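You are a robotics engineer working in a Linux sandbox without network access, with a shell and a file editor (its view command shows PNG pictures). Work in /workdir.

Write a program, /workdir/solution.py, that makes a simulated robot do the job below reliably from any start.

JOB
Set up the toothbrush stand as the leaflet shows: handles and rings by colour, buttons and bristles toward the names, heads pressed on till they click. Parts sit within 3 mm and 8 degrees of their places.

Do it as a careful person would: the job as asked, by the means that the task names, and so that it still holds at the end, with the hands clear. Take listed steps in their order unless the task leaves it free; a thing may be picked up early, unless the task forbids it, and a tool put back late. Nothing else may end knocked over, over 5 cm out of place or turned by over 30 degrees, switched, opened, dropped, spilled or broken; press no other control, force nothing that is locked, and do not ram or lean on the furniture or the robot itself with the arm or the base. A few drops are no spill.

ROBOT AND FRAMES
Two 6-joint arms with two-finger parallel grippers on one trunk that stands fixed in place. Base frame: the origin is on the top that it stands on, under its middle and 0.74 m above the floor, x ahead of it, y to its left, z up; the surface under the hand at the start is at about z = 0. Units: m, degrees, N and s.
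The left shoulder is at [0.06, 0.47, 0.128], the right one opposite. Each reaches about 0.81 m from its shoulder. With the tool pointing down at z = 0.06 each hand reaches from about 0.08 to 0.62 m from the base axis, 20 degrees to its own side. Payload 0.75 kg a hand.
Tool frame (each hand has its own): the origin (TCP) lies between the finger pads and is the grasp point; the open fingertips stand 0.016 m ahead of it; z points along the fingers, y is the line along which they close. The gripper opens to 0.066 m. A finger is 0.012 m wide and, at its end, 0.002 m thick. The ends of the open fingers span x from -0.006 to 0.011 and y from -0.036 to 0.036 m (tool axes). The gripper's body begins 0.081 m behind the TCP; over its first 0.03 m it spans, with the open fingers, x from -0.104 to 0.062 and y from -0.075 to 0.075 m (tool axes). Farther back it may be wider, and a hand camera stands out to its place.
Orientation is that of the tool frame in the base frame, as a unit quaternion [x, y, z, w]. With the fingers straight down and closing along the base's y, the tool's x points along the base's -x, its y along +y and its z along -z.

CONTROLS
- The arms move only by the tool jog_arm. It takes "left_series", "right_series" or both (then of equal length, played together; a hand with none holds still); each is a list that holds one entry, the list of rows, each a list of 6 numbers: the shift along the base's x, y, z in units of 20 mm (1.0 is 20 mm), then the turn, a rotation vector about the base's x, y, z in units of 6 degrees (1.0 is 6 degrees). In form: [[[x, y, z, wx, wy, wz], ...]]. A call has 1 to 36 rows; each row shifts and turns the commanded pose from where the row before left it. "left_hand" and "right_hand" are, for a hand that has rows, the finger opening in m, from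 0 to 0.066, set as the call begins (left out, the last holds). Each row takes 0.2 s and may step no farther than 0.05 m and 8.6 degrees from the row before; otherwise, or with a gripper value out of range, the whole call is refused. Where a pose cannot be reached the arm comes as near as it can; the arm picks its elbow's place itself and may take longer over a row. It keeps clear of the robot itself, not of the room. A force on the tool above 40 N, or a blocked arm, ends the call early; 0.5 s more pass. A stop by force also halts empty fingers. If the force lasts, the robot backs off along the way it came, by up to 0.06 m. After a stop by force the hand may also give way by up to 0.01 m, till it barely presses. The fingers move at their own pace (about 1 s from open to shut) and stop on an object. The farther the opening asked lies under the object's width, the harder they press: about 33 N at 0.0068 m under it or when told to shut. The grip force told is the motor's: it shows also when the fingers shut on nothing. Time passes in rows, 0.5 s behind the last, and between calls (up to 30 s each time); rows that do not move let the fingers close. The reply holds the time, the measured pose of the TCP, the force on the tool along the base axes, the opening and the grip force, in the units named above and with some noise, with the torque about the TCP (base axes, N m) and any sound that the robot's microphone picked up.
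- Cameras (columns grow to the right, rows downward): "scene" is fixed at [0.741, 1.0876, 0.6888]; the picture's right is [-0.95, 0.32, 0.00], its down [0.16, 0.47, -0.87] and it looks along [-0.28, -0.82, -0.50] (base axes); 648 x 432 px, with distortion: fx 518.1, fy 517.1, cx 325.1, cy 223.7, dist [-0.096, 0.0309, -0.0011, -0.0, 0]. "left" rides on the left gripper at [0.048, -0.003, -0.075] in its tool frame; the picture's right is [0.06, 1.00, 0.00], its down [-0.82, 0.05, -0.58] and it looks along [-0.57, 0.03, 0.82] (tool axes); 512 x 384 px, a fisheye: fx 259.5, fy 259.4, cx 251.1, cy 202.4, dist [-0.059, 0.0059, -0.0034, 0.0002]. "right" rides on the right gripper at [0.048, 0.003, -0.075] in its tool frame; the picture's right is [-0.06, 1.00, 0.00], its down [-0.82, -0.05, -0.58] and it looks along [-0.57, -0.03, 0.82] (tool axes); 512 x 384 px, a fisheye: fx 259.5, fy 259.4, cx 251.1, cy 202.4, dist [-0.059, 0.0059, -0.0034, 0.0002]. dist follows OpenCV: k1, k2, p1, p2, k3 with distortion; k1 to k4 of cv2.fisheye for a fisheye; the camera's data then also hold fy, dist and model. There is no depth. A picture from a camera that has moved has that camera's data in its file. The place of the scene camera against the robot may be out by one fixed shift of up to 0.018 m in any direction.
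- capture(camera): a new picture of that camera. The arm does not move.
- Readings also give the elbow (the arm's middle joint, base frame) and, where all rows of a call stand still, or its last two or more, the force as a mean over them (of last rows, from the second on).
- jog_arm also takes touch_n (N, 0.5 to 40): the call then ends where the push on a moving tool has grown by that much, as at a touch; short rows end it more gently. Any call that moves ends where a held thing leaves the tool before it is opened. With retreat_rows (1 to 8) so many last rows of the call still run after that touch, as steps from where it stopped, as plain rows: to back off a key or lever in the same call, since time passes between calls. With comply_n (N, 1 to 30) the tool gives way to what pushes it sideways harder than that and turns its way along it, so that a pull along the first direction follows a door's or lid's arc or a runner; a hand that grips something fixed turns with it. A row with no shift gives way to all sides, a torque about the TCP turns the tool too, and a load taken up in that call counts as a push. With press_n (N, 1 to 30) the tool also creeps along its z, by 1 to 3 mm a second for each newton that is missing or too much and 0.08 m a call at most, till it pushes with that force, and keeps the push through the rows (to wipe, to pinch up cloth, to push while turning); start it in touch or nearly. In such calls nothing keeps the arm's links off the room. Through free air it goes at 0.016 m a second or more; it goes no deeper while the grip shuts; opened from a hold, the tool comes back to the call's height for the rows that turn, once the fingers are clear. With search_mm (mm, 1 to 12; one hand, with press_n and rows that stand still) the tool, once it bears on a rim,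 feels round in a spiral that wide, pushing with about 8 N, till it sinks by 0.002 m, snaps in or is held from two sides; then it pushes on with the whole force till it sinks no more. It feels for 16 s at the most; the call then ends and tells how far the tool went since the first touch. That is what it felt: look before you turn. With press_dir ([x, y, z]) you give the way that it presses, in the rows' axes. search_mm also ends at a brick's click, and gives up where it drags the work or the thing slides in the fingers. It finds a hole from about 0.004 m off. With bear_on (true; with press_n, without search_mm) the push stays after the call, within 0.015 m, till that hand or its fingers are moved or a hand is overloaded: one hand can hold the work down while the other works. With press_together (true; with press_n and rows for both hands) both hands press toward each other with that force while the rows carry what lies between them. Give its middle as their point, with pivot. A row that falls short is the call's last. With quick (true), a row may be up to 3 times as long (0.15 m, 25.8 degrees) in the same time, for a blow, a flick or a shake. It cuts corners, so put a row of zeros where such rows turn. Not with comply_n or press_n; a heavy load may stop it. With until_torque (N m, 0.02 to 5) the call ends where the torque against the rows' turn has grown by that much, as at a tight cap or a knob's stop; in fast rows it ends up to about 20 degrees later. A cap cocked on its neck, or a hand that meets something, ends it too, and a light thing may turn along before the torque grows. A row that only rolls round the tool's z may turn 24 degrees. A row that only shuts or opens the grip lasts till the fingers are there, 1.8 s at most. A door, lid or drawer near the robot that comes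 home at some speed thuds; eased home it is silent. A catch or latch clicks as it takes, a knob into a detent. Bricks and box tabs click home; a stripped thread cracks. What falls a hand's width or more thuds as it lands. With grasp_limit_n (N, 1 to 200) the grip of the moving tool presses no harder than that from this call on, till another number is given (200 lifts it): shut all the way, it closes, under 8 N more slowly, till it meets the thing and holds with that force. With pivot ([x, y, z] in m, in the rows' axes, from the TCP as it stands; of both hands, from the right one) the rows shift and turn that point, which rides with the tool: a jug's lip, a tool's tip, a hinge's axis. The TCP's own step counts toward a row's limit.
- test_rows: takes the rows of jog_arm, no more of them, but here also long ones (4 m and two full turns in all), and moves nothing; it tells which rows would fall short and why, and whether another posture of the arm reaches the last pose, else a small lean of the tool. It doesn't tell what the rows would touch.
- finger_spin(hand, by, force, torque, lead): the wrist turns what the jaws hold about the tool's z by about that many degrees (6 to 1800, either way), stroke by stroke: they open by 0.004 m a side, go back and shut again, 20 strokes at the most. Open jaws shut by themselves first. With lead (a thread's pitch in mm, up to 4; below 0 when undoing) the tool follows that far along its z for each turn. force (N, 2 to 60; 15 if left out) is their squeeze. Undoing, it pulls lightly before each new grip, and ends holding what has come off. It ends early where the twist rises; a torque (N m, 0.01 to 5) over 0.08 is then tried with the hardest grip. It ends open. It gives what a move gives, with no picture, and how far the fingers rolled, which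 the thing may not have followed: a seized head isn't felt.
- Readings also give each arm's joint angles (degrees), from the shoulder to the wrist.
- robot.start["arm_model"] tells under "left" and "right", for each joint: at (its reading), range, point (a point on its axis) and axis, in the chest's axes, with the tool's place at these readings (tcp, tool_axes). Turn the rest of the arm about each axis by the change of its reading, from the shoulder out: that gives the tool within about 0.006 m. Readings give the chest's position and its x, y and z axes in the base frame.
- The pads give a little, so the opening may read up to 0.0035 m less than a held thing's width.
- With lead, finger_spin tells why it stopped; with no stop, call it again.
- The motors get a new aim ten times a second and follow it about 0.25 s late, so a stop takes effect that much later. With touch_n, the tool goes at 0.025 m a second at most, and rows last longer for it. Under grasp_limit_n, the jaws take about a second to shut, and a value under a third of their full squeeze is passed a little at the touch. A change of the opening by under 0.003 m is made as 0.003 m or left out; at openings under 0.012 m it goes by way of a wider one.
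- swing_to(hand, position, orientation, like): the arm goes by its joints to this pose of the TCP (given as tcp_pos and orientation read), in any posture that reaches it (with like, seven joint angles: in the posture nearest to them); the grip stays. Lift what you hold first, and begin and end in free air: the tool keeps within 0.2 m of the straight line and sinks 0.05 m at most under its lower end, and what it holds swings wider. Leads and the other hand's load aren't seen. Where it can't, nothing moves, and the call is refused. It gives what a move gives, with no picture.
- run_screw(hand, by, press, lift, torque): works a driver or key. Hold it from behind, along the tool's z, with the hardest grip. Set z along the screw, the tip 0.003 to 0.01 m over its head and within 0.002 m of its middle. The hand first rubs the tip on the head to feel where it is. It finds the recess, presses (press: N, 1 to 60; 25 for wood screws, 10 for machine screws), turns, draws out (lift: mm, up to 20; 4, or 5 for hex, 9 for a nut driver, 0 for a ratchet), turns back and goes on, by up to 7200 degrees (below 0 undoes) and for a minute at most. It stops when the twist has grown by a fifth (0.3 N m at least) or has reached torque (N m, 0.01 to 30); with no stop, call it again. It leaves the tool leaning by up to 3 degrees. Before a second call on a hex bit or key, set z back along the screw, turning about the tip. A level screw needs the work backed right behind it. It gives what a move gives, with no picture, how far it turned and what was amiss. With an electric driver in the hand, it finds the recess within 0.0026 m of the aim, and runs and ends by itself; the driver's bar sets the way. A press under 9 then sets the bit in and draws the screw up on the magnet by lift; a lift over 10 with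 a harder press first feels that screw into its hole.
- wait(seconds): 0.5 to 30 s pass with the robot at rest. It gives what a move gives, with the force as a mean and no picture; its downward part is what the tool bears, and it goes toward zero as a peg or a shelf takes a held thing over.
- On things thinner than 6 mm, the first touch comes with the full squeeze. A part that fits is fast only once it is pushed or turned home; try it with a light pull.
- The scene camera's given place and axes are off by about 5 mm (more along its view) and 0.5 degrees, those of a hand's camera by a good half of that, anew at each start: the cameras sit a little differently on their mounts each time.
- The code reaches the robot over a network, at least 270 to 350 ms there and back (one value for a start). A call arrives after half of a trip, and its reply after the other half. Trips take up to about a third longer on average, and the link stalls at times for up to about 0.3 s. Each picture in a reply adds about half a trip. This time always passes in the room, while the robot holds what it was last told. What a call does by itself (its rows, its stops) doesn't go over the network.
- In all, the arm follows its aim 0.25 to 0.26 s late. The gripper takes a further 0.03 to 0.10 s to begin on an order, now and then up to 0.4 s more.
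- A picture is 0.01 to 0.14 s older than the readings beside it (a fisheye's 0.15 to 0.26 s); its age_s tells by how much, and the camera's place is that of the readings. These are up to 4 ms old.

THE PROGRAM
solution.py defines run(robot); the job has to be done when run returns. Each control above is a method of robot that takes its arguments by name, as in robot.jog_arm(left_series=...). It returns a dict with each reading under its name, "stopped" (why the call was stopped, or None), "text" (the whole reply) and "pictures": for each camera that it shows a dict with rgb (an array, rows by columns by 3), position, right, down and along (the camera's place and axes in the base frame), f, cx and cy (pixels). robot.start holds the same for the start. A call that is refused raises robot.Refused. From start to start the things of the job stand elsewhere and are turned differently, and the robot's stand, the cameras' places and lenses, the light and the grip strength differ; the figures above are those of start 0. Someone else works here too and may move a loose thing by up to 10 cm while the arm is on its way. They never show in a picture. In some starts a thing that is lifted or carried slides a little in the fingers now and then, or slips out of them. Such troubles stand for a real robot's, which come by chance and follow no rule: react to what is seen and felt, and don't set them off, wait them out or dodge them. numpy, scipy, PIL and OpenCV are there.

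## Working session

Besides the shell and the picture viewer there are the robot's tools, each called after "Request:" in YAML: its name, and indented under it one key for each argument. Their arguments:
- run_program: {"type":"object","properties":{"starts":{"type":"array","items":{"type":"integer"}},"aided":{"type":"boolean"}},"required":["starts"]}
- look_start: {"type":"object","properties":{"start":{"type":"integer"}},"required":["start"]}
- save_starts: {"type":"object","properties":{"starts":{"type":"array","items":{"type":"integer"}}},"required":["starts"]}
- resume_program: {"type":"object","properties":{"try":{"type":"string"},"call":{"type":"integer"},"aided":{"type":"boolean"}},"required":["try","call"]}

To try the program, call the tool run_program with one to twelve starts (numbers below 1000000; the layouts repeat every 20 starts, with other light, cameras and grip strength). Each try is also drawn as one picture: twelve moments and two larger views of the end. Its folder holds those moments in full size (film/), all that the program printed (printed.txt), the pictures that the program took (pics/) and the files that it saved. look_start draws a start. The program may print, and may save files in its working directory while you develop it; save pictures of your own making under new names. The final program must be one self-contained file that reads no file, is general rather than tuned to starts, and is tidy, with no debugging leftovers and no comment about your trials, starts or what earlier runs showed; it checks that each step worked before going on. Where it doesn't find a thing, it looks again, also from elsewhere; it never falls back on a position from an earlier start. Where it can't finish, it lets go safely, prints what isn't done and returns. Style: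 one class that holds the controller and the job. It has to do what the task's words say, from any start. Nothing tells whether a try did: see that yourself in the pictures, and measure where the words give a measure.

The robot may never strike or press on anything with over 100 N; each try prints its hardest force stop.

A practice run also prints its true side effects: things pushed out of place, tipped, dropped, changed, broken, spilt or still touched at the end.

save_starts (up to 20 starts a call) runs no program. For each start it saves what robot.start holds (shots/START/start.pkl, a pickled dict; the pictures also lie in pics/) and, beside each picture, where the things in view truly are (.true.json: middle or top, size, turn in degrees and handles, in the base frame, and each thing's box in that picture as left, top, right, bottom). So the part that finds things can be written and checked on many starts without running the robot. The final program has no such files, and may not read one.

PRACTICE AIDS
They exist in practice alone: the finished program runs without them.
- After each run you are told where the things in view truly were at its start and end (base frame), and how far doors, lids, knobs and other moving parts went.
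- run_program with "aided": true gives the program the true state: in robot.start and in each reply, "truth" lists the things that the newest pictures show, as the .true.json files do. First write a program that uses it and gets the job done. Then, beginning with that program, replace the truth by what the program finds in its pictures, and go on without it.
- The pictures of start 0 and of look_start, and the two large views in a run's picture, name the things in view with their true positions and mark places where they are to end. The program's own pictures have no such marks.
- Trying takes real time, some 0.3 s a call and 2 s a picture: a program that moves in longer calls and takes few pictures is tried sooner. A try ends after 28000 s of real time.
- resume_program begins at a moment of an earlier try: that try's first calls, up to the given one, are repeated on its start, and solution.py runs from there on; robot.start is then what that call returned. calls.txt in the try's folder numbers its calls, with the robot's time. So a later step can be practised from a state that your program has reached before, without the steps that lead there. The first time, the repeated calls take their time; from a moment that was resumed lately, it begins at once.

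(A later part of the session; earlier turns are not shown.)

```bash
cd /workdir && cat src/50_motion.py src/55_looking.py src/57_tracking.py
```

```text
    # ------------------------------------------------------------ keeping clear

    def distances(self, hand, points, skip=(), skim=np.inf, beside=PARKED):
        """How far points are from the table, all on it and the other arm in the posture beside.

        A flat top more than skim under a point does not count.
        """
        balls = [POST_BALLS, np.vstack(self.robot_balls(OTHER[hand], beside, OPEN)) + [0, 0, 0, 0.01]]
        height = points[..., 2]
        room = np.where(height > skim, 1, height)
        for thing in self.things:
            if thing in skip or thing.hand == hand:
                continue
            if thing.kind in SLABS:
                size = SLABS[thing.kind]
                room = np.minimum(room, np.where(height - size[2] > skim, 1, box_distance(points, thing.T, size * [0.5, 0.5, 1])))
            elif thing.kind == 'leaflet':
                room = np.minimum(room, solid_distance(points, carry(thing.T, LEAFLET_BULK)) - 0.005)
            if thing.kind in PART_BALLS or thing.kind == 'board':
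                balls.append(self.balls_of(thing))
        return np.minimum(room, ball_distance(points, np.vstack(balls)))

    def clearance(self, hand, q, opening, load=None, skip=(), grasping=False, beside=PARKED):
        """The least distance from the arm in postures q to anything else.

        load is (kind, pose in the tool's frame) of what it carries. When grasping, the fingertips
        may skim the table and the slabs.
        """
        q = np.atleast_2d(q)
        balls = tool_balls(opening)
        if load:
            balls = np.vstack([balls, np.c_[carry(load[1], PART_BALLS[load[0]][:, :3]), PART_BALLS[load[0]][:, 3]]])
        tool, (upper, fore) = carry(forward(hand, q), balls[:, :3]), arm_balls(hand, q)
        points = np.concatenate([tool, upper, fore], 1)
        radii = np.r_[balls[:, 3], np.full(points.shape[1] - len(balls), LINK_RADIUS)]
        skim = np.where(grasping & (radii < 0.007), radii - 0.002, np.inf)
        from_base = np.linalg.norm(points[..., :2] - SHOULDER[hand][:2], axis=-1)
        ends = np.minimum(points[..., 1] - self.table[0, 1], self.table[1, 1] - points[..., 1]) + self.overhang
        unseen = np.where((from_base > 0.15) & (self.ceiling > 0), points[..., 2] - self.ceiling, 1)
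        room = np.min([self.distances(hand, points, skip, skim, beside), ends, unseen], 0)
        upper_arm = np.linalg.norm(tool[:, :, None] - upper[:, None], axis=-1).min(-1) - LINK_RADIUS
        plate = np.hypot(np.maximum(from_base[:, :len(balls)] - 0.105, 0), np.maximum(tool[..., 2] - 0.012, 0))
        base = ball_distance(tool - SHOULDER[hand], BASE_BALLS)
        room[:, :len(balls)] = np.min([room[:, :len(balls)], upper_arm, plate, base], 0)
        return np.nan_to_num((room - radii).min(1), nan=-1)

    def ease(self, hand, q):
        """How far postures are from the joints' ends, the stretched arm, the straight wrist and the waist's axis."""
        q = q - self.arms[hand].error[OFFSETS]
        low = np.maximum(JOINT_RANGE[0] + 6 * DEG, np.array([-180, -180, 24, -180, 14, -180]) * DEG)
        high = JOINT_RANGE[1] - np.array([6, 5, 8, 6, 7, 6]) * DEG
        out = about(1, q[..., 1])[..., 0, :] @ UPPER_ARM + FOREARM * np.sin(q[..., 1] + q[..., 2])
        return np.nan_to_num(np.minimum(np.minimum(q - low, high - q).min(-1), (out - 0.1) / FOREARM), nan=-1)

    def load_of(self, hand):
        thing = self.arms[hand].load
        return (thing.kind, thing.T) if thing else None

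    def route(self, hand, goal):
        """Postures that lead from here to the posture goal through free air."""
        start, weights = self.true_joints(hand), np.array([0.5, 0.5, 0.35, 0.12, 0.15, 0.06])

        def room(q):
            return self.clearance(hand, q, self.arms[hand].opening, self.load_of(hand), beside=self.arms[OTHER[hand]].q)

        def through(corners):
            legs = [np.linspace(a, b, int(np.linalg.norm((b - a) * weights) / 0.012) + 2)[1:]
                    for a, b in zip([start] + corners, corners + [goal])]
            return np.vstack(legs)

        def shortfall(path):
            gone = np.cumsum(np.linalg.norm(np.diff(np.vstack([start, path]), axis=0) * weights, axis=1))
            wanted = np.minimum(np.minimum(ends[0] - 0.003 + 0.15 * gone, ends[1] - 0.003 + 0.15 * (gone[-1] - gone)), 0.03)
            return max((wanted - room(path)).max(), min(least_ease, 0) - 2 * DEG - self.ease(hand, path).min())

        def raised(q, lift):
            for inward in (0, 0.4, 0.8, 1.2):
                T = forward(hand, q)
                back = unit((SHOULDER[hand] - T[:3, 3]) * [1, 1, 0])
                above = backward(hand, shifted(T, lift * (UP + inward * back)))
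                if self.ease(hand, above) > -3 * DEG:
                    return [above]
            return []

        options = [raised(start, a) * (a > 0) + raised(goal, b) * (b > 0) for a, b in (
            (0, 0), (0.05, 0), (0, 0.05), (0.05, 0.05), (0.12, 0.05), (0.05, 0.12), (0.12, 0.12), (0.2, 0.1),
            (0.1, 0.2), (0.2, 0.2), (0.28, 0.28))]
        random, ends, least_ease = self.random, room([start, goal]), self.ease(hand, np.array([start, goal])).min() - DEG
        for _ in range(150):
            middle = start + (goal - start) * random.uniform(0, 1, 6)
            middle[1:3] = random.uniform([-50, 45], [15, 100]) * DEG
            middle[4] = random.uniform(30, 100) * DEG
            options.append(raised(start, random.uniform(0.02, 0.15)) + [middle] + raised(goal, random.uniform(0.02, 0.15)))
        best = (0.012, None)
        for corners in options:
            path = through(corners)
            lacking = shortfall(path)
            if lacking <= 0:
                return path
            if lacking < best[0] and room(path).min() > min(0.006, ends.min() - 0.003):
                best = (lacking, path)
        if best[1] is None:
            raise Setback('no free way for the ' + hand + ' arm')
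        return best[1]

    # ------------------------------------------------------------ moving

    @staticmethod
    def friction(hand, q):
        """Half the band within which each joint's command may move without moving the joint."""
        return FRICTION + FRICTION_PER_LOAD * np.abs(weight_torque(hand, q))

    def send(self, hand, aims, pace=0.04, rest=2, **options):
        """Plays commanded poses as rows, no row longer than pace."""
        arm, rows = self.arms[hand], []
        for aim in aims:
            d = gap(arm.aim, aim)
            n = int(max(np.linalg.norm(d[:3]) / pace, np.linalg.norm(d[3:]) / (8 * DEG))) + 1
            rows += [(d / n / np.array([0.02] * 3 + [6 * DEG] * 3)).tolist()] * n
            arm.aim = aim
        rows += [[0.0] * 6] * rest
        for i in range(0, len(rows), 36):
            self.take_reading(self.robot.jog_arm(**{hand + '_series': [rows[i:i + 36]]}, **options))
            stopped = self.reading['stopped']
            if stopped:
                self.guess_aim(hand)
                arm.aim = self.read_pose(hand)
                self.overhang -= 0.015 * ('arm on something' in stopped and abs(self.reading[hand + '_elbow'][1]) > 0.5)
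                raise Setback(f'the {hand} arm was stopped: {stopped}')
            if 'out of reach' in self.reading['text']:
                self.guess_aim(hand)
                raise Setback(f'the {hand} arm fell short')
            if self.has_dropped(hand):
                raise Setback(f'the {arm.load.name} slipped out')

    def guess_aim(self, hand):
        """Takes the commanded pose to be the one that holds the arm where it is, and learns its lag anew."""
        arm = self.arms[hand]
        arm.aim = forward(hand, arm.q - SAG * weight_torque(hand, arm.q))
        arm.lag, arm.doubt = np.tile([0.0, 1.0], (6, 1)), np.tile(np.diag([DEG ** 2, 0.3 ** 2]), (6, 1, 1))

    def has_dropped(self, hand):
        arm = self.arms[hand]
        return bool(arm.load) and (arm.opening < 0.003 or 'left the tool' in str(self.reading['stopped']))

    def follow(self, hand, path, pace=0.04, touching=False, push=np.zeros(6), **options):
        """Leads the joints along true postures, making up for their sag and their friction.

        push holds further torques for the joints. Unless the tool is touching something, what the
        joints then fall short by is learnt for the next move.
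        """
        arm = self.arms[hand]
        before = last = arm.q
        way, aims = np.zeros(6), []
        for true in path:
            q = true - self.joint_error(hand, true)
            moving = np.abs(q - last) > 0.02 * DEG
            way, last = np.where(moving, np.sign(q - last), way), np.where(moving, q, last)
            friction = self.friction(hand, q)
            lead = arm.lag[:, 0] + arm.lag[:, 1] * friction * way + SAG * (push - weight_torque(hand, q))
            aims.append(forward(hand, q + lead))
        self.send(hand, aims, pace, **options)
        if not touching:
            short, moved = q - arm.q, arm.q - before
            if np.abs(short).max() > 8 * DEG:
                self.guess_aim(hand)
                raise Setback(f'the {hand} arm did not arrive')
            slipped = np.sign(moved) * ((way == 0) & (np.abs(moved) > 0.3 * DEG))
            slope = np.c_[np.abs(way + slipped), friction * (way + slipped)]
            arm.doubt += np.diag([0.012 * np.abs(moved).max() + 0.03 * DEG, 0.02]) ** 2
            spread = np.einsum('jab,jb->ja', arm.doubt, slope)
            gain = spread / ((spread * slope).sum(1) + self.scatter(hand, q) ** 2)[:, None]
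            arm.lag = arm.lag + gain * (short - arm.lag[:, 1] * friction * slipped)[:, None]
            arm.doubt -= gain[:, :, None] * spread[:, None]

    def scatter(self, hand, q):
        """How far from its aim each joint comes to rest by chance."""
        return 0.08 * DEG + 0.2 * self.friction(hand, q)

    def posture_for(self, hand, T):
        """The true posture near the present one that puts the tool at T."""
        return joints_near(hand, nudged(T, -self.arms[hand].error[WANDER]), self.true_joints(hand))

    def line(self, hand, T, point=PAD, step=0.004, force=0.0, **options):
        """Moves the tool straight to T, there to push down with the given force.

        Each joint that moves adds scatter, so those that would help less than that in bringing the
        given point of the tool to its place are held still.
        """
        here, start = self.tool(hand), self.true_joints(hand)
        d = gap(here, T)
        n = int(max(np.linalg.norm(d[:3]) / step, np.linalg.norm(d[3:]) / (2 * DEG))) + 1
        parts = np.r_[0.1, np.arange(1, n + 1)] / n if n > 1 else np.ones(1)
        path = np.array([self.posture_for(hand, nudged(here, d * part)) for part in parts])
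        J = lever(T[:3, :3] @ point) @ jacobian(hand, path[-1])
        matters = J * np.array([1, 1, 0.3, 0.03, 0.03, 0.02])[:, None]
        noise = np.square(matters * self.scatter(hand, start)).sum(0)
        options_of_joints = []
        for used in JOINT_SETS:
            change = (start - path[-1]) * ~used
            change[used] = np.linalg.lstsq(matters[:, used], -matters @ change, rcond=None)[0]
            options_of_joints.append((np.square(matters @ change).sum() + noise[used].sum(), used, change))
        _, used, change = min(options_of_joints, key=lambda option: option[0])
        path = np.where(used, path + parts[:, None] * change, start)
        self.follow(hand, path, push=-force * J[2], **options)

    def miss(self, hand, T, point=PAD):
        """How far the given point of the tool is from where it is at pose T."""
        return carry(self.tool(hand), point) - carry(T, point)

    def settle(self, hand, T, point=PAD, tolerance=0.0004, tries=4):
        """Brings the tool to T, till the given point of it is over its place within tolerance."""
        arm = self.arms[hand]
        lag = arm.lag
        for attempt in range(tries):
            off = np.linalg.norm(self.miss(hand, T, point) * [1, 1, 0.3])
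            if off < tolerance * (1 + attempt / tries) and np.linalg.norm(gap(self.tool(hand), T)[3:]) < 1.5 * DEG:
                return
            self.line(hand, T, point)
        if self.miss(hand, T, point)[2] > 0.0045:
            arm.lag = lag
            raise Setback(f'something is in the {hand} hand\'s way')

    def travel(self, hand, T):
        goal = backward(hand, T)
        if self.ease(hand, goal) < -4.5 * DEG:
            raise Setback(f'out of the {hand} arm\'s reach')
        self.go_to_posture(hand, goal)

    def go_to_posture(self, hand, goal):
        path = self.route(hand, goal)
        keep = np.unique(np.r_[np.arange(1, len(path), 2), len(path) - 2, len(path) - 1].clip(0))
        self.follow(hand, path[keep], rest=3)

    def fingers(self, hand, opening, force=200):
        self.send(hand, [], rest=6, grasp_limit_n=force, **{hand + '_hand': float(np.clip(opening, 0, OPEN))})

    # ------------------------------------------------------------ choosing where to look from

    def sight(self, hand, cameras, points, skip=()):
        """Which of the points the hand's camera would see from each of these poses."""
        view = self.arms[hand].view
        self.aim_view(view)
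        mask, load = self.hand_mask(view, self.arms[hand].opening), self.load_of(hand)
        if load:
            balls = PART_BALLS[load[0]]
            self.draw_balls(mask, view, np.c_[carry(view.T @ inverse(self.mount(hand)) @ load[1], balls[:, :3]), balls[:, 3]])
        clear = cv2.erode(1 - mask.astype(np.float32), np.ones((25, 25)), borderValue=0)
        seen = sample(clear, pixels(view, carry(inverse(cameras), points))) > 0.5
        i, j = np.nonzero(seen)
        toward = cameras[i, :3, 3] - points[j]
        far, gone = np.linalg.norm(toward, axis=1), np.full(len(i), 0.004)
        for _ in range(12 if len(i) else 0):
            room = self.distances(hand, points[j] + toward * (gone / far)[:, None], skip)
            seen[i, j] &= room > 0
            gone = np.minimum(gone + np.maximum(room, 0.006), far)
        return seen

    def viewpoint(self, hand, points, span, near=None, views=(), skip=(), normals=None):
        """A posture from which the camera sees the points well, and otherwise than in views.

        It is close to the posture near, if one is given, and faces the points' normals, if they have any.
        """
        n, random, mount = 4500, self.random, self.mount(hand)
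        home = self.true_joints(hand) if near is None else near
        R = hand_axes(random.uniform(-np.pi, np.pi, n), random.uniform(-35, 65, n) * DEG) @ about(0, random.normal(0, 0.2, n))
        R[::4] = Rotation.from_rotvec(random.normal(0, 0.2, (len(R[::4]), 3))).as_matrix() @ forward(hand, home)[:3, :3]
        ray = unit(np.c_[random.uniform(-0.5, 0.5, n), random.uniform(-0.55, -0.15, n), np.ones(n)]) @ mount[:3, :3].T
        reach = np.einsum('nij,nj->ni', R, mount[:3, 3] + ray * random.uniform(*span, (n, 1)))
        aimed = random.integers(len(points), size=n)
        tools = pose(points[aimed] - reach, R)
        cameras, q = tools @ mount, backward(hand, tools)
        toward = cameras[:, None, :3, 3] - points
        worth = np.exp(-(0.3 if near is None else 1) * np.linalg.norm((q - home) * [1, 1, 1, 0.6, 0.6, 0.3], axis=1))
        worth = worth[:, None] / (0.1 + np.linalg.norm(toward, axis=-1))
        toward = unit(toward)
        if normals is not None:
            worth = worth * np.clip((toward * normals).sum(-1) - 0.6, 0, 0.35)
        for view in views:
            shown = sample(1 - view.blocked.astype(np.float32), project(view, points)) > 0.5
            worth = worth * (1 - 0.8 * shown * np.maximum((toward * unit(view.T[:3, 3] - points)).sum(-1), 0) ** 4)
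        order = np.flatnonzero((self.ease(hand, q) > 0) & (worth.sum(1) > 0))
        order = order[np.argsort(-worth[order].sum(1) * random.uniform(0.4, 1, len(order)))][:400]
        if len(order):
            order = order[self.clearance(hand, q[order], self.arms[hand].opening, self.load_of(hand)) > 0.02][:60]
        if not len(order):
            return None
        worth = (worth[order] * self.sight(hand, cameras[order], points, skip)).sum(1)
        return q[order[worth.argmax()]] if worth.max() > 0 else None

    def look(self, hand, points, span, **wishes):
        """Goes to a good viewpoint and takes a picture; None where there is none."""
        q = self.viewpoint(hand, points, span, **wishes)
        if q is None:
            return None
        self.park(OTHER[hand])
        self.go_to_posture(hand, q)
        return self.capture(hand)

    def park(self, hand):
        if np.abs(self.true_joints(hand) - PARKED).max() > 5 * DEG:
            self.go_to_posture(hand, PARKED)

    def rise(self, hand, height):
        """Lifts the tool straight up to this height, leaning it outward as far as its reach asks."""
        tool = self.tool(hand)
        axis = np.cross(unit((tool[:3, 3] - SHOULDER[hand]) * [1, 1, 0]), UP)
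        lifted = [nudged(tool, np.r_[max(height - tool[2, 3], 0) * UP, axis * lean]) for lean in np.arange(0, 50, 5) * DEG]
        ease = self.ease(hand, backward(hand, np.array(lifted)))
        self.line(hand, lifted[np.minimum(ease, 0).argmax()], step=0.02)

    def table_points(self, spacing, margin=0.03):
        x, y = (np.arange(low + margin, high - margin, spacing) for low, high in self.table.T)
        return np.stack(np.meshgrid(x, y, [0.015]), -1).reshape(-1, 3)

    # ------------------------------------------------------------ keeping track of things

    def measure(self, view, thing):
        """Observes a thing; if the view does not fit, tries whether it has slid a little."""
        verdict = self.observe(view, thing)
        if verdict in (FITTED, HIDDEN) or thing.kind == 'leaflet':
            return verdict
        kept = self.covariance.copy()
        slide = SLIDE_IN_HAND if thing.hand else SLIDE_IN_SEAT if thing.base and thing.kind != 'ring' else SLIDE_ON_TABLE
        for scale in (1, 3):
            self.loosen(thing, scale * slide)
            if self.observe(view, thing, 0.72) == FITTED:
                return FITTED
        self.covariance = kept
        return verdict

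    def track(self, view, *wanted):
        """Measures the wanted things and all else that a view shows close by; raises a setback if one is gone."""
        eye = view.T[:3, 3]
        far = [np.linalg.norm(self.where(thing)[:3, 3] - eye) / (0.3 if thing.kind in PROFILES else 0.6) for thing in self.things]
        rank = [(not thing.hand, thing.kind not in SLABS, thing not in wanted, d) for thing, d in zip(self.things, far)]
        for i in sorted(range(len(rank)), key=rank.__getitem__):
            thing = self.things[i]
            thing.verdict = HIDDEN
            seated_ring = thing.kind == 'ring' and thing.base is thing.holder
            if thing.lost or (thing.base and thing.base.lost) or seated_ring or (far[i] > 1 and thing not in wanted):
                continue
            if thing.hand:
                self.loosen(thing, 0.1 * SLIDE_IN_HAND)
            urgent = thing in wanted or thing.hand or thing.kind in SLABS
            thing.verdict = self.measure(view, thing) if urgent else self.observe(view, thing)
            thing.fits += thing.verdict == FITTED
            if thing.verdict == FITTED or (thing.hand and thing.verdict != GONE):
                self.see_facing(view, thing)
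            if thing.verdict == GONE:
                thing.missed += 3 if thing in wanted else 1
            elif thing.verdict != HIDDEN:
                thing.missed = 0
            if thing.missed > 2 and not thing.hand:
                thing.lost = view.veto = True
        if view.veto:
            self.views = [kept for kept in self.views if kept.veto]
            raise Setback('something is not where it was')

    def see_facing(self, view, thing):
        if thing.kind in FACED and tilt_of(self.where(thing)) < 15 * DEG:
            (self.see_button if thing.kind == 'handle' else self.see_bristles)(view, thing)

    def check(self, hand, *wanted):
        self.track(self.capture(hand), *wanted)

    def features(self, thing):
        """Points of a thing that a view of it should show."""
        if thing.kind == 'stand':
            return carry(thing.T, np.c_[HOLE_X, np.zeros(5), np.full(5, 0.034)])
        return carry(thing.T, np.array([0.35, 0.7, 1.0])[:, None] * LENGTH[thing.kind] * UP)

    def facing_features(self, part):
        """Points and normals of the places where a part may show which way it faces."""
        if part.kind == 'head':
            return carry(part.T, [[0, 0, 0.092], [0, 0, 0.094]]), np.array([UP, UP])
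        angles = np.zeros(1) if part.facing else np.arange(0, 360, 45) * DEG
        radial = np.c_[np.sin(angles), -np.cos(angles), 0 * angles]
        return carry(part.T, 0.017 * radial + BUTTON_Z * UP), unit(radial + 0.35 * UP) @ part.T[:3, :3].T

    def hands_for(self, point):
        return sorted(HANDS, key=lambda hand: abs(np.linalg.norm(point - SHOULDER[hand]) - 0.35))

    def study(self, part):
        """Looks at a part from close by, till two views agree on where it is and which way it faces."""
        views, hands = [], self.hands_for(part.T[:3, 3])
        unsettled = part.kind == 'ring' and part.base is not part.holder
        for attempt in range(12):
            facing = part.kind in FACED and tilt_of(part.T) < 15 * DEG and part.facing < 2
            if part.fits > 1 and not facing and not unsettled:
                return
            points, normals = self.facing_features(part) if facing and attempt % 4 < 3 else (self.features(part), None)
            view = self.look(hands[attempt // 4 % 2], points, (0.12, 0.2 + 0.01 * attempt), views=views, normals=normals,
                             skip=self.riders(part) * (normals is None))
            if view is None:
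                continue
            views.append(view)
            self.track(view, part)
            if len(views) in (2, 5) and (unsettled or not part.fits):
                unsettled = False
                if not self.find(part, views):
                    raise Setback(f'the {part.name} is not where it seemed to be')
                part.fits = sum(self.observe(seen, part) == FITTED for seen in views)
            if facing and part.kind == 'head' and not part.facing and len(views) > 1:
                self.face_head(views, part)
        if not part.fits:
            part.lost = True
            raise Setback(f'the {part.name} cannot be made out')

    def locate(self):
        """Looks for what is lost: round where it was last, then all over the table."""
        for attempt in range(10):
            lost = [thing for thing in self.things if thing.lost and thing not in self.given_up]
            if lost and self.views:
                self.find_all(lost, self.views)
                lost = [thing for thing in lost if thing.lost]
            self.ceiling = max([HEIGHTS[thing.kind] for thing in lost], default=0)
            if not lost:
                return
            last, points = lost[0].T[:3, 3], self.table_points(0.04)
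            close = np.linalg.norm((points - last)[:, :2], axis=1) < 0.1 + 0.04 * attempt
            points = points[close] if attempt < 6 and last[2] > -0.5 and close.any() else self.table_points(0.07)
            for hand in self.hands_for(last)[:1 + (attempt > 1)]:
                view = self.look(hand, points, (0.22, 0.4) if attempt < 4 else (0.3, 0.55), views=self.views)
                if view and not self.stand.lost:
                    self.observe(view, self.stand)
            if attempt == 2:
                self.capture('scene')
        self.given_up += lost
        self.ceiling = 0

    def survey(self):
        """Lifts the hands, looks the table over from above, and sets both arms by the stand."""
        for hand in HANDS:
            self.fingers(hand, OPEN)
            self.rise(hand, HEIGHTS['leaflet'] + 0.05)
        for hand in HANDS:
            self.park(hand)
            self.fit_fingers(self.capture(hand))
        self.views = []
        self.find_table([self.capture('scene')])
        for attempt in range(6):
            place, score = max((self.search(self.stand, [view]) for view in self.views), key=lambda found: found[1])
            points = self.table_points(0.06)
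            points = points[(np.abs(points[:, 1]) < 0.5) & (points[:, 0] > -0.1)]
            if score > FOUND['stand']:
                points = np.vstack([points[np.abs(points[:, 0] - place[0, 3]) < 0.3],
                                    carry(place, np.linspace([-0.16, 0, 0.035], [0.16, 0, 0.035], 40))])
            for hand in HANDS:
                for _ in range(1 if attempt else 3):
                    view = self.look(hand, points, (0.35, 0.6), views=[view for view in self.views if view.name == hand])
                    if view:
                        self.fit_fingers(view)
            agreed = [view.name for view in self.find_stand(self.views)]
            if all(hand in agreed for hand in HANDS):
                break
        if self.stand.lost:
            raise Setback('the stand cannot be found')
        self.find_table(self.views)
        self.locate()
        heads = [head for head in self.heads if head.base is self.board]
        if sum(carry(inverse(self.board.T), head.T[:3, 3])[0] for head in heads) < 0:
            self.spin(self.board, np.pi, 0)
        for head in heads:
            self.spin(head, yaw_of(self.board.T) - yaw_of(head.T), 10 * DEG)

    def calibrate(self, hand):
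        """Looks at the stand from several sides, which tells what is wrong in the arm's readings."""
        views = []
        for _ in range(4):
            view = self.look(hand, self.features(self.stand), (0.16, 0.3), views=views)
            if view:
                views.append(view)
                self.fit_fingers(view)
                self.track(view, self.stand)
```

```bash
cd /workdir && cat src/60_planning.py src/70_handling.py src/80_job.py dev/trace.py dev/aid.py
```

```text
    # ------------------------------------------------------------ choosing the hand, the grip and the way

    def goal(self, part):
        """The pose in which a part sits in its place; buttons and bristles face as the stand does."""
        T = part.holder.T @ pose(part.seat)
        return T @ upright((0, 0, 0), yaw_of(self.stand.T) - yaw_of(T))

    def offset(self, part):
        """Where a part is against its goal: aside, above, its lean and its turn."""
        T = inverse(self.goal(part)) @ self.where(part)
        return np.hypot(T[0, 3], T[1, 3]), T[2, 3], tilt_of(T), yaw_of(T) * (part.kind in FACED)

    def engaged(self, part):
        """Whether a part is in its hole or on its shaft."""
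        aside, above, lean, _ = self.offset(part)
        return aside < 0.004 and above < ENTRY[part.kind] - 0.004 and lean < 12 * DEG

    def merit(self, hand, part, tools, lenience=0.0):
        """How well a hand can work on a part at these tool poses: up to 1.5, and -9 where it cannot."""
        flat = tools.reshape(-1, 4, 4)
        q, above = backward(hand, flat), backward(hand, shifted(flat, HOVER * UP))
        ease = np.minimum(self.ease(hand, q), self.ease(hand, above)) + max(lenience, 3 * DEG * (part.hand == hand))
        skip = [part] + (self.riders(part.holder) if part.holder.kind == 'handle' else [])
        merit = np.full(len(flat), -9.0)
        reached = np.flatnonzero((ease > 0) & (np.abs(q - above).max(1) < 35 * DEG))
        for chosen in np.array_split(reached, len(reached) // 400 + 1) if len(reached) else ():
            room = self.clearance(hand, np.vstack([q[chosen], above[chosen]]), OPENING[part.kind], skip=skip, grasping=True)
            room = room.reshape(2, -1).min(0)
            merit[chosen] = np.where(room > 0.001, np.minimum(room / 0.015, 1) + np.minimum(ease[chosen] / (24 * DEG), 0.5), -9)
        return merit.reshape(tools.shape[:-2])

    def goal_merit(self, hand, part, G):
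        """For each grasp: the merit of bringing the part to its goal with it, and that goal."""
        goals = self.goal(part) @ SPINS[:1 if part.kind in FACED else None]
        merit = self.merit(hand, part, goals[:, None] @ G)
        return merit.max(0), goals[merit.argmax(0)]

    def spots(self, part, hand, n):
        """Free places on the table where a hand may put a part down for a new grip."""
        points = self.table_points(0.015, 0.07)
        reach = [np.linalg.norm(points - SHOULDER[one], axis=1) for one in HANDS]
        points = points[(reach[HANDS.index(hand)] < 0.72) & (np.min(reach, 0) > 0.22)]
        points = points[self.distances(hand, points, [part], 0) > 0.045]
        nearness = np.exp(-np.linalg.norm(points - self.goal(part)[:3, 3], axis=1) / 0.15)
        points = points[self.random.choice(len(points), n, p=nearness / nearness.sum())]
        return upright(points * [1, 1, 0], self.random.uniform(-np.pi, np.pi, n))

    def onward_merit(self, part, spots):
        """For each spot: the merit of the best way to bring the part from there to its goal."""
        G, _, against = grasps(part.kind, np.eye(4))
        best = np.full(len(spots), -9.0)
        for hand in HANDS:
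            there = self.goal_merit(hand, part, G)[0]
            chosen = np.argsort(against - there + self.random.uniform(0, 0.4, len(G)))[:40]
            merit = np.minimum(self.merit(hand, part, spots[:, None] @ G[chosen]), there[chosen]) - against[chosen]
            best = np.maximum(best, merit.max(1))
        return best

    def starts(self, part):
        """The ways in which a part may be held, hand by hand."""
        if part.hand:
            return [Record(hand=part.hand, T=part.T, G=inverse(part.T)[None], width=[None], against=np.zeros(1), merit=np.ones(1))]
        found = []
        for T in [part.T] + [part.T @ RING_FLIPPED] * int(part.kind == 'ring' and tilt_of(part.T) > 70 * DEG):
            G, width, against = grasps(part.kind, T)
            for hand in HANDS:
                merit = self.merit(hand, part, T @ G)
                ok = merit > 0
                if ok.any():
                    found.append(Record(hand=hand, T=T, G=G[ok], width=width[ok], against=against[ok], merit=merit[ok]))
        return found

    def plan(self, part, whim=0.0):
        """The best next move of a part: to its goal, or to a spot from which another grip gets it there.

        whim adds chance to the choice, so that what has failed is not simply done again.
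        """
        plans = []

        def offer(start, i, worth, target, final):
            plans.append(Record(worth=worth, hand=start.hand, T=start.T, G=start.G[i], width=start.width[i], target=target, final=final))

        starts = self.starts(part)
        for start in starts if self.is_known(part) else ():
            merit, goals = self.goal_merit(start.hand, part, start.G)
            worth = np.minimum(merit, start.merit) - start.against + whim * self.random.random(len(merit))
            offer(start, worth.argmax(), worth.max(), goals[worth.argmax()], True)
        for start in starts * 3:
            if any(plan.worth > (0 if part.hand else 0.3) for plan in plans if plan.final or start is starts[0]):
                break
            chosen = np.argsort(start.against - start.merit + self.random.uniform(0, 0.4 + whim, len(start.G)))[:30]
            spots = self.spots(part, start.hand, 9000 // (len(chosen) + 4))
            targets = spots[:, None] @ leaning(part.kind, start.G[chosen])
            worth = np.minimum(self.merit(start.hand, part, targets @ start.G[chosen]), start.merit[chosen]) - start.against[chosen]
            kept = np.argsort(-np.minimum(worth.max(1), 0.9) + self.random.uniform(0, 0.3, len(spots)))[:120]
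            total = np.minimum(worth[kept].max(1), np.maximum(self.onward_merit(part, spots[kept]), -2))
            best = kept[total.argmax()]
            offer(start, chosen[worth[best].argmax()], total.max() - 0.4, targets[best, worth[best].argmax()], False)
        best = max(plans, key=lambda plan: plan.worth, default=None)
        if not best or best.worth < -3:
            raise Setback(f'no way to handle the {part.name}')
        return best

    # ------------------------------------------------------------ taking and putting

    def pick(self, part, plan):
        """Takes a part as planned, and lifts it unless it only needs turning or pushing where it sits."""
        hand, kind, arm = plan.hand, part.kind, self.arms[plan.hand]
        part.T = plan.T
        grip = (carry(plan.G, PAD) * UP).clip(0, LENGTH[kind])
        planned = shifted(part.T @ plan.G, -carry(part.T, grip))

        def tool_at(height):
            return shifted(planned, carry(part.T, grip) + height * UP)

        self.park(OTHER[hand])
        self.fingers(hand, OPENING[kind])
        high = backward(hand, tool_at(2 * HOVER))
        if self.ease(hand, high) > 0 and self.clearance(hand, high, arm.opening)[0] > 0.012:
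            self.go_to_posture(hand, high)
            self.check(hand, part)
        self.travel(hand, tool_at(HOVER))
        self.check(hand, part)
        if self.merit(hand, part, tool_at(0), 4 * DEG) < 0:
            raise Setback(f'no room to take the {part.name}')
        self.line(hand, tool_at(0.012))
        self.check(hand, part)
        self.line(hand, tool_at(0.002))
        self.settle(hand, tool_at(0), tolerance=0.0007, tries=4)
        stays = plan.final and self.engaged(part) and abs(self.offset(part)[3]) < 30 * DEG
        self.fingers(hand, 0, SQUEEZE[kind])
        self.views = []
        if abs(arm.opening + 0.0015 - plan.width) > 0.004:
            part.fits = 0
            self.loosen(part, 2 * SLIDE_ON_TABLE)
            raise Setback(f'the grip on the {part.name} is amiss')
        held = inverse(self.tool(hand)) @ part.T
        held[1, 3] -= carry(held, grip)[1]
        if part.base:
            self.loosen(part.base, 0.4 * SLIDE_ON_TABLE)
        part.rest, arm.load = part.T, part
        self.reset(part, held, [0.001, 0.0003, 0.001, 1.2 * DEG, 1.2 * DEG, 1.2 * DEG], hand)
        if not stays:
            self.line(hand, shifted(self.tool(hand), HOVER * UP), touching=True)
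        self.check(hand, part)

    def let_go(self, part, T, spread, base=None):
        """Eases off, opens and lifts the hand; the part is then looked for at T."""
        hand, arm = part.hand, self.arms[part.hand]
        self.line(hand, self.tool(hand), touching=True)
        arm.load, self.views = None, []
        self.relocate(part, T, spread, base)
        part.fits, part.facing = 0, min(part.facing, 2)
        self.fingers(hand, OPENING[part.kind])
        self.line(hand, shifted(self.tool(hand), HOVER * UP), touching=True)
        self.check(hand)

    def set_down(self, part, target):
        """Puts the held part on the table."""
        hand = part.hand

        def tool_at(height):
            return shifted(target, height * UP) @ inverse(part.T)

        self.travel(hand, tool_at(HOVER))
        self.check(hand)
        self.line(hand, tool_at(0.012), part.T[:3, 3])
        self.check(hand)
        self.line(hand, tool_at(0.003), part.T[:3, 3])
        for _ in range(3):
            self.line(hand, tool_at(-0.0015), part.T[:3, 3], step=0.002, touching=True)
            if lowest(part.kind, self.where(part)) < 0:
                break
        T, falls = self.where(part), tilt_of(target) > DEG
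        spread = 0.005 if falls else 0.0015
        self.let_go(part, upright(carry(T, 0.004 * UP) * [1, 1, 0], yaw_of(T)), [spread, spread, 0.0002, 0.002, 0.002, 2 * DEG])

    def fit_in(self, part, target):
        """Brings the held part into its seat and lets it go there."""
        hand, kind, holder = part.hand, part.kind, part.holder
        spin = upright((0, 0, 0), yaw_of(target) - yaw_of(self.goal(part)))

        def tool_at(height, aside=np.zeros(3)):
            return shifted(self.goal(part) @ spin @ pose(height * UP), aside) @ inverse(part.T)

        if self.engaged(part):
            self.line(hand, tool_at(self.offset(part)[1] + 0.001, self.aside(part)), part.T[:3, 3], touching=True)
            self.push_down(part, tool_at)
        else:
            self.aim_at_seat(part, backward(hand, tool_at(HOVER)))
            self.travel(hand, tool_at(HOVER))
            self.check(hand, holder)
            self.line(hand, tool_at(ENTRY[kind] + 0.008), part.T[:3, 3])
            self.feel_in(part, tool_at)
        if kind == 'head':
            self.press_on(part, tool_at)
        self.loosen(self.stand, 0.4 * SLIDE_ON_TABLE)
        if holder is not self.stand:
            self.loosen(holder, 0.3 * SLIDE_IN_SEAT)
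        T = self.goal(part) @ upright((0, 0, 0), self.offset(part)[3])
        self.let_go(part, T, [0.0003, 0.0003, 0.001, 0.5 * DEG, 0.5 * DEG, 1.5 * DEG], holder)

    def aside(self, part):
        return (self.where(part) - self.goal(part))[:3, 3] * [1, 1, 0]

    def aim_at_seat(self, part, near):
        """Measures the hole or the shaft from postures close to the one in which the part will go there."""
        holder, views, fitted = part.holder, [], 0
        points = carry(self.goal(part), [[x, y, 0.024] for x, y in ((0, 0), (0.02, 0), (-0.02, 0), (0, 0.02), (0, -0.02))])
        if holder is not self.stand:
            points = carry(holder.T, np.array([[0.07], [0.1], [0.13], [0.146]]) * UP)
        for attempt in range(6):
            view = self.look(part.hand, points, (0.13, 0.22 + 0.03 * attempt), near=near, views=views,
                             skip=self.riders(holder) * (holder is not self.stand))
            if view:
                views.append(view)
                self.track(view, holder)
                fitted += holder.verdict == FITTED
            if fitted > (holder is not self.stand):
                return
        if not fitted:
            holder.lost = True
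            raise Setback(f'the {holder.name} cannot be made out')

    def feel_in(self, part, tool_at):
        """Lowers the part lightly at the likeliest place of its seat, again and again till it sinks in."""
        hand, entry, play = part.hand, ENTRY[part.kind], PLAY[part.kind]
        guesses = np.c_[self.random.normal(0, 1, (500, 2)) * self.random.choice([0.0007, 0.0018], (500, 1)), np.zeros(500)]
        catches = np.exp(-0.5 * np.square(guesses[:, None] - guesses).sum(-1) / (play ** 2 + 0.0004 ** 2))
        belief, aside = np.ones(len(guesses)), np.zeros(3)
        for trial in range(24):
            if trial % 4 == 0:
                self.line(hand, tool_at(entry + 0.003, aside), part.T[:3, 3])
                self.check(hand, part.holder)
                if not self.is_known(part):
                    raise Setback(f'the {part.name} has moved in the fingers')
            self.settle(hand, tool_at(entry + 0.003, aside), part.T[:3, 3], 0.0003 + 0.3 * play, 4)
            self.line(hand, tool_at(entry - 0.005, aside), part.T[:3, 3], step=0.002, touching=True)
            tried = self.aside(part)
            if self.offset(part)[1] < entry - 0.002 and self.push_down(part, tool_at) < 0.5 * entry:
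                return
            belief *= 1 - 0.85 * np.exp(-0.5 * np.square(guesses - tried).sum(1) / play ** 2)
            aside = guesses[(catches @ belief).argmax()]
            self.line(hand, shifted(self.tool(hand), (entry + 0.004 - self.offset(part)[1]) * UP), part.T[:3, 3], touching=True)
        raise Setback(f'the {part.name} does not go in')

    def push_down(self, part, tool_at):
        """Lowers a part that has entered its seat as far as it slides; tells how high over the seat it stays."""
        aside, above = self.aside(part), self.offset(part)[1]
        for _ in range(6):
            self.line(part.hand, tool_at(max(above - 0.007, -0.002), aside), part.T[:3, 3], step=0.002, touching=True)
            before, above = above, self.offset(part)[1]
            if above < 0.0003 or above > before - 0.0012:
                break
        return above

    def press_on(self, head, tool_at):
        """Presses a head on, harder and harder, till it clicks."""
        aside, heard = self.aside(head), len(self.sounds)
        for force in range(8, 37, 4):
            self.line(head.hand, tool_at(-0.002, aside), head.T[:3, 3], force=force, touching=True)
            if any('snap' in sound or 'click' in sound for sound in self.sounds[heard - 3:]):
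                head.clicked = True
                return

    def recover(self):
        """After a setback: notes what has dropped, opens empty hands and lifts them off the work."""
        for hand, arm in self.arms.items():
            part = arm.load
            if self.has_dropped(hand):
                self.relocate(part, pose(self.where(part)[:3, 3] * [1, 1, 0]), np.zeros(6), None)
                part.lost, arm.load, self.views = True, None, []
            if not arm.load and self.reading[hand + '_finger_force'] > 3:
                self.fingers(hand, arm.opening + 0.02)
            if self.clearance(hand, self.true_joints(hand), arm.opening, self.load_of(hand))[0] < 0.01 and not (
                    arm.load and self.engaged(part)):
                self.rise(hand, self.tool(hand)[2, 3] + 0.03)

    # ------------------------------------------------------------ the job

    @staticmethod
    def is_known(part):
        return part.fits > 0 and part.missed < 3 and (part.facing > 1 or part.kind not in FACED)

    def in_place(self, part):
        if part.lost or part.hand:
            return False
        aside, above, lean, turned = self.offset(part)
        return (aside < 0.0025 and abs(above) < 0.0025 and lean < 5 * DEG and abs(turned) < 4.5 * DEG
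                and (part.facing > 1 or part.kind not in FACED) and (part.clicked or part.kind != 'head'))

    def bring(self, part):
        """Works on a part till it is seen in its place; False if that does not come about."""
        setbacks, troubled = 0, False
        for _ in range(16):
            try:
                if troubled:
                    self.recover()
                troubled = False
                self.locate()
                if part.lost or part.holder.lost:
                    return False
                if not part.hand:
                    if not (part.kind == 'ring' and part.base is part.holder):
                        self.study(part)
                    if self.in_place(part):
                        return True
                    self.pick(part, self.plan(part, 0.15 * setbacks))
                plan = self.plan(part, 0.15 * setbacks)
                (self.fit_in if plan.final else self.set_down)(part, plan.target)
            except Setback as setback:
                self.note(f'{part.name}: {setback}')
                setbacks, troubled = setbacks + 1, True
        return False

    def note(self, text):
        print(text)

    def do_job(self):
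        self.survey()
        for hand in HANDS:
            self.calibrate(hand)
        worker = SHOULDER[self.hands_for(self.stand.T[:3, 3])[0]]
        handles = sorted(self.handles, key=lambda handle: -np.linalg.norm(self.goal(handle)[:3, 3] - worker))
        rings = [self.rings[self.handles.index(handle)] for handle in handles]
        for head, handle in zip(self.heads, handles):
            head.holder, head.seat = handle, HEAD_SEAT * UP
        for part in handles + rings + self.heads + [self.cup]:
            if not self.bring(part):
                print('Not done:', part.name)
        for hand in HANDS:
            self.park(hand)


# ---- dev: tracing of the whole job
import functools, traceback, os, copy
def _truth_for(job, thing):
    L = [t for t in job.robot.last_truth if kind_of(t) == thing.kind and (thing.kind not in ('handle', 'ring') or t['name'].startswith(thing.hue))]
    c = carry(job.where(thing), [0, 0, LENGTH.get(thing.kind, 0) / 2])
    return min(L, key=lambda t: np.linalg.norm(np.array(t['centre']) - c), default=None), c
def _err(job, thing):
    t, c = _truth_for(job, thing); T = job.where(thing)
    if not t: return ''
    if thing.kind == 'head': c = carry(T, [0, -.0025, .04])
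    if thing.kind in SLABS: c = carry(T, [0, 0, SLABS[thing.kind][2] / 2])
    if thing.kind == 'handle': c = carry(T, [0, 0, .074])
    if thing.kind == 'leaflet': c = c + .133 * UP
    s = 'e%s' % ((c - t['centre']) * 1e3).round().astype(int).tolist()
    if thing.kind in FACED + ('stand',): s += 'y%.0f' % (wrap(yaw_of(T) - t['yaw'] * DEG) / DEG)
    if t['tilt'] > 1 or tilt_of(T) > 2 * DEG: s += 't%.0f/%d' % (tilt_of(T) / DEG, t['tilt'])
    return s.replace(' ', '')
def _short(job, t): return (t.hue[0] if t.kind in ('handle', 'ring') else '') + t.kind[:4] + (str(job.heads.index(t)) if t.kind == 'head' else '') + '*' * bool(t.hand)
def _arg(job, a):
    if isinstance(a, str): return a
    if isinstance(a, Record) and hasattr(a, 'kind'): return _short(job, a)
    return ''
def _wrap(name, after=None):
    inner = getattr(ToothbrushJob, name)
    def f(job, *a, **k):
        if not after: LOG('%d [%ds] %s' % (len(job.robot.log), time.time() - _T0, name), *[_arg(job, x) for x in a])
        r = inner(job, *a, **k)
        if after: after(job, r, *a, **k)
        return r
    setattr(ToothbrushJob, name, f)
_T0 = time.time(); _N = [0]
for _n in ('survey', 'calibrate', 'bring', 'study', 'pick', 'let_go', 'set_down', 'fit_in', 'feel_in', 'press_on', 'recover', 'push_down'): _wrap(_n)
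def _plan(job, p, part, *a):
    LOG('   plan', _short(job, part), p.hand, 'final' if p.final else 'relay %s' % p.target[:2, 3].round(3), 'pitch', round(np.arccos(np.clip(-p.G[2, 2], -1, 1)) / DEG * (-1 if p.G[2, 0] > 0 else 1)), 'w', p.width, 'worth %.2f' % p.worth)
_wrap('plan', _plan)
_wrap('find', lambda job, r, t, views: LOG('   find', _short(job, t), r, len(views), 'score %.2f' % job._score, t.T[:3, 3].round(3), _err(job, t) if r else ''))
_wrap('search', lambda job, r, *a: setattr(job, '_score', r[1]))
def _facing(job, r, view, t, miss, spread): job._faces.append('%s:%+.0f~%.1f%s' % (_short(job, t), miss / DEG, spread / DEG, '' if r else '!'))
_wrap('take_facing', _facing)
_wrap('face_head', lambda job, r, views, h: LOG('   face_head %.2f' % r, _err(job, h)))
def _snap(job, camera):
    _N[0] += 1; os.makedirs('states', exist_ok=True)
    arms = {h: Record(**{k: v for k, v in vars(a).items() if k != 'view'}) for h, a in job.arms.items()}
    S = {k: v for k, v in vars(job).items() if k not in ('robot', 'views', 'arms', 'reading')}; S['arms'] = arms; S['reading'] = {k: v for k, v in job.reading.items() if k != 'pictures'}
    pic = dict(job.robot.picture); pic['rgb'] = cv2.imencode('.png', np.asarray(pic['rgb']))[1]
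    pickle.dump(dict(state=S, cam=camera, picture=pic, truth=job.robot.last_truth, call=len(job.robot.log)), open('states/%03d.pkl' % _N[0], 'wb'))
_wrap('capture', lambda job, v, camera: _snap(job, camera))
_track = ToothbrushJob.track
def _tracked(job, view, *wanted):
    job._faces = []
    for t in job.things: t.report = ()
    try: _track(job, view, *wanted)
    finally:
        out = []
        for t in job.things:
            if t.verdict != HIDDEN or t in wanted or t.hand:
                main = t in wanted or t.hand or t.kind == 'stand' or t.verdict == GONE
                rep = ','.join('%.2f' % x if i < 3 else '%d' % x for i, x in enumerate(t.report))
                out.append('%s:%s' % (_short(job, t), t.verdict[0].upper()) + ('(%s)%s' % (rep, _err(job, t)) if main else ''))
        LOG('   #%d %s' % (_N[0], view.name[0]), *out, *job._faces)
ToothbrushJob.track = _tracked
def _line(job, r, hand, T, point=PAD, step=0, force=0, touching=False, **k):
    part = job.arms[hand].load
    if touching and part and job.offset(part)[0] < .01:
        o = job.offset(part); LOG('      %d touch F%d aside %s above %.1f lean %.1f yaw %.1f miss %s' % (len(job.robot.log), force, (job.aside(part)[:2] * 1e3).round(1), o[1] * 1e3, o[2] / DEG, o[3] / DEG, (job.miss(hand, T, point) * 1e3).round(1)), job.reading[hand + '_ft_force'], job.reading[hand + '_gripper_width'])
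_wrap('line', _line)
_wrap('fingers', lambda job, r, hand, w, *a: w == 0 and LOG('   shut', job.arms[hand].opening, job.reading[hand + '_finger_force']))
_wrap('in_place', lambda job, r, part: LOG('   in_place', _short(job, part), r, (np.array(job.offset(part)) * [1e3, 1e3, 57.3, 57.3]).round(1), part.facing, _err(job, part)))
ToothbrushJob.note = lambda job, text: LOG('SETBACK', len(job.robot.log), text)
def run(robot):
    robot = Tap(robot); job = ToothbrushJob(robot); job._faces = []
    try: job.do_job()
    except Exception:
        LOG(traceback.format_exc()); print(traceback.format_exc()[-300:])
    LOG('END', len(robot.log), _N[0], '%ds' % (time.time() - _T0))
    pickle.dump(robot.log, open('log.pkl', 'wb'))


# ================= development only =================
import pickle, sys, time
np.set_printoptions(precision=4, suppress=True, linewidth=170)
class Tap:
    def __init__(s, robot):
        s.r = robot; s.start = robot.start; s.Refused = robot.Refused; s.log = []; s.truth = {}; s.note(robot.start); s.tag = ''
        if len(s.start.get('pictures') or {}) < 3:
            s.start = dict(robot.wait(seconds=.5)); s.start['pictures'] = {}; s.start['truth'] = []
            for c in ('scene', 'left', 'right'):
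                r = robot.capture(camera=c); s.start['pictures'][c] = r['pictures'][c]
                s.start['truth'] += [t for t in r.get('truth', []) if not any(o['name'] == t['name'] and o['centre'] == t['centre'] for o in s.start['truth'])]
    def note(s, r):
        s.last_truth = r.get('truth', [])
    def __getattr__(s, name):
        def f(**kw):
            r = getattr(s.r, name)(**kw); s.log.append((name, kw, {k: v for k, v in r.items() if k != 'pictures'}, s.tag))
            if 'truth' in r: s.note(r)
            if name == 'capture': s.picture = r['pictures'][kw['camera']]
            if name == 'jog_arm':
                extra = [l for l in r['text'].split('\n') if not l.startswith(('clock', 'left_', 'right_', 'chest', 'left joints allow', 'right joints allow', 'stops so far', 'hardest press'))]
                if extra: LOG('   TEXT', len(s.log), extra)
            return r
        return f
_logf = open('trace.txt', 'w')
def LOG(*a):
    print(*a, file=_logf, flush=True)
KIND = {'stand': 'stand', 'handle block': 'block', 'peg board': 'board', 'leaflet': 'leaflet', 'brush handle': 'handle', 'marker ring': 'ring', 'brush head': 'head', 'rinse cup': 'cup'}
def kind_of(t):
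    return next((v for k, v in KIND.items() if t['name'].endswith(k)), None)
def from_truth(job, truth):
    for t in truth:
        k = kind_of(t)
        if not k: continue
        c = np.array(t['centre']); c[2] = t['foot_top_z'][0]; T = upright(c, t['yaw'] * DEG)
        if k == 'head': T = T @ pose([0, 0.0025, 0])
        job.reset(job.new_thing(k, t['name'].split()[0] if k in ('handle', 'ring') else None), T, [.0005, .0005, .0001, .001, .001, .006])
    kinds = [t.kind for t in job.things]
    if 'block' not in kinds:
        H = [t for t in job.things if t.kind == 'handle']; P = np.array([t.T[:3, 3] for t in H]); d = np.linalg.svd(P - P.mean(0))[2][0]
        job.reset(job.new_thing('block'), upright(P.mean(0) * [1, 1, 0], np.arctan2(d[1], d[0]) + np.pi / 2), [.002] * 6)
    if 'board' not in kinds:
        H = [t for t in job.things if t.kind == 'head']; P = np.array([t.T[:3, 3] for t in H])
        job.reset(job.new_thing('board'), upright(P.mean(0) * [1, 1, 0], yaw_of(H[0].T)) @ pose([-0.028, 0, 0]), [.002] * 6)
def tr(job, name, near=None):
    L = [t for t in job.robot.last_truth if name in t['name']]
    if near is not None: L = sorted(L, key=lambda t: np.linalg.norm(np.array(t['centre']) - near))[:1]
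    return [(t['centre'], t['yaw'], t['tilt'], t['foot_top_z']) for t in L]
MM = np.array([1e3, 1e3, 1e3, 57.3, 57.3, 57.3])
```

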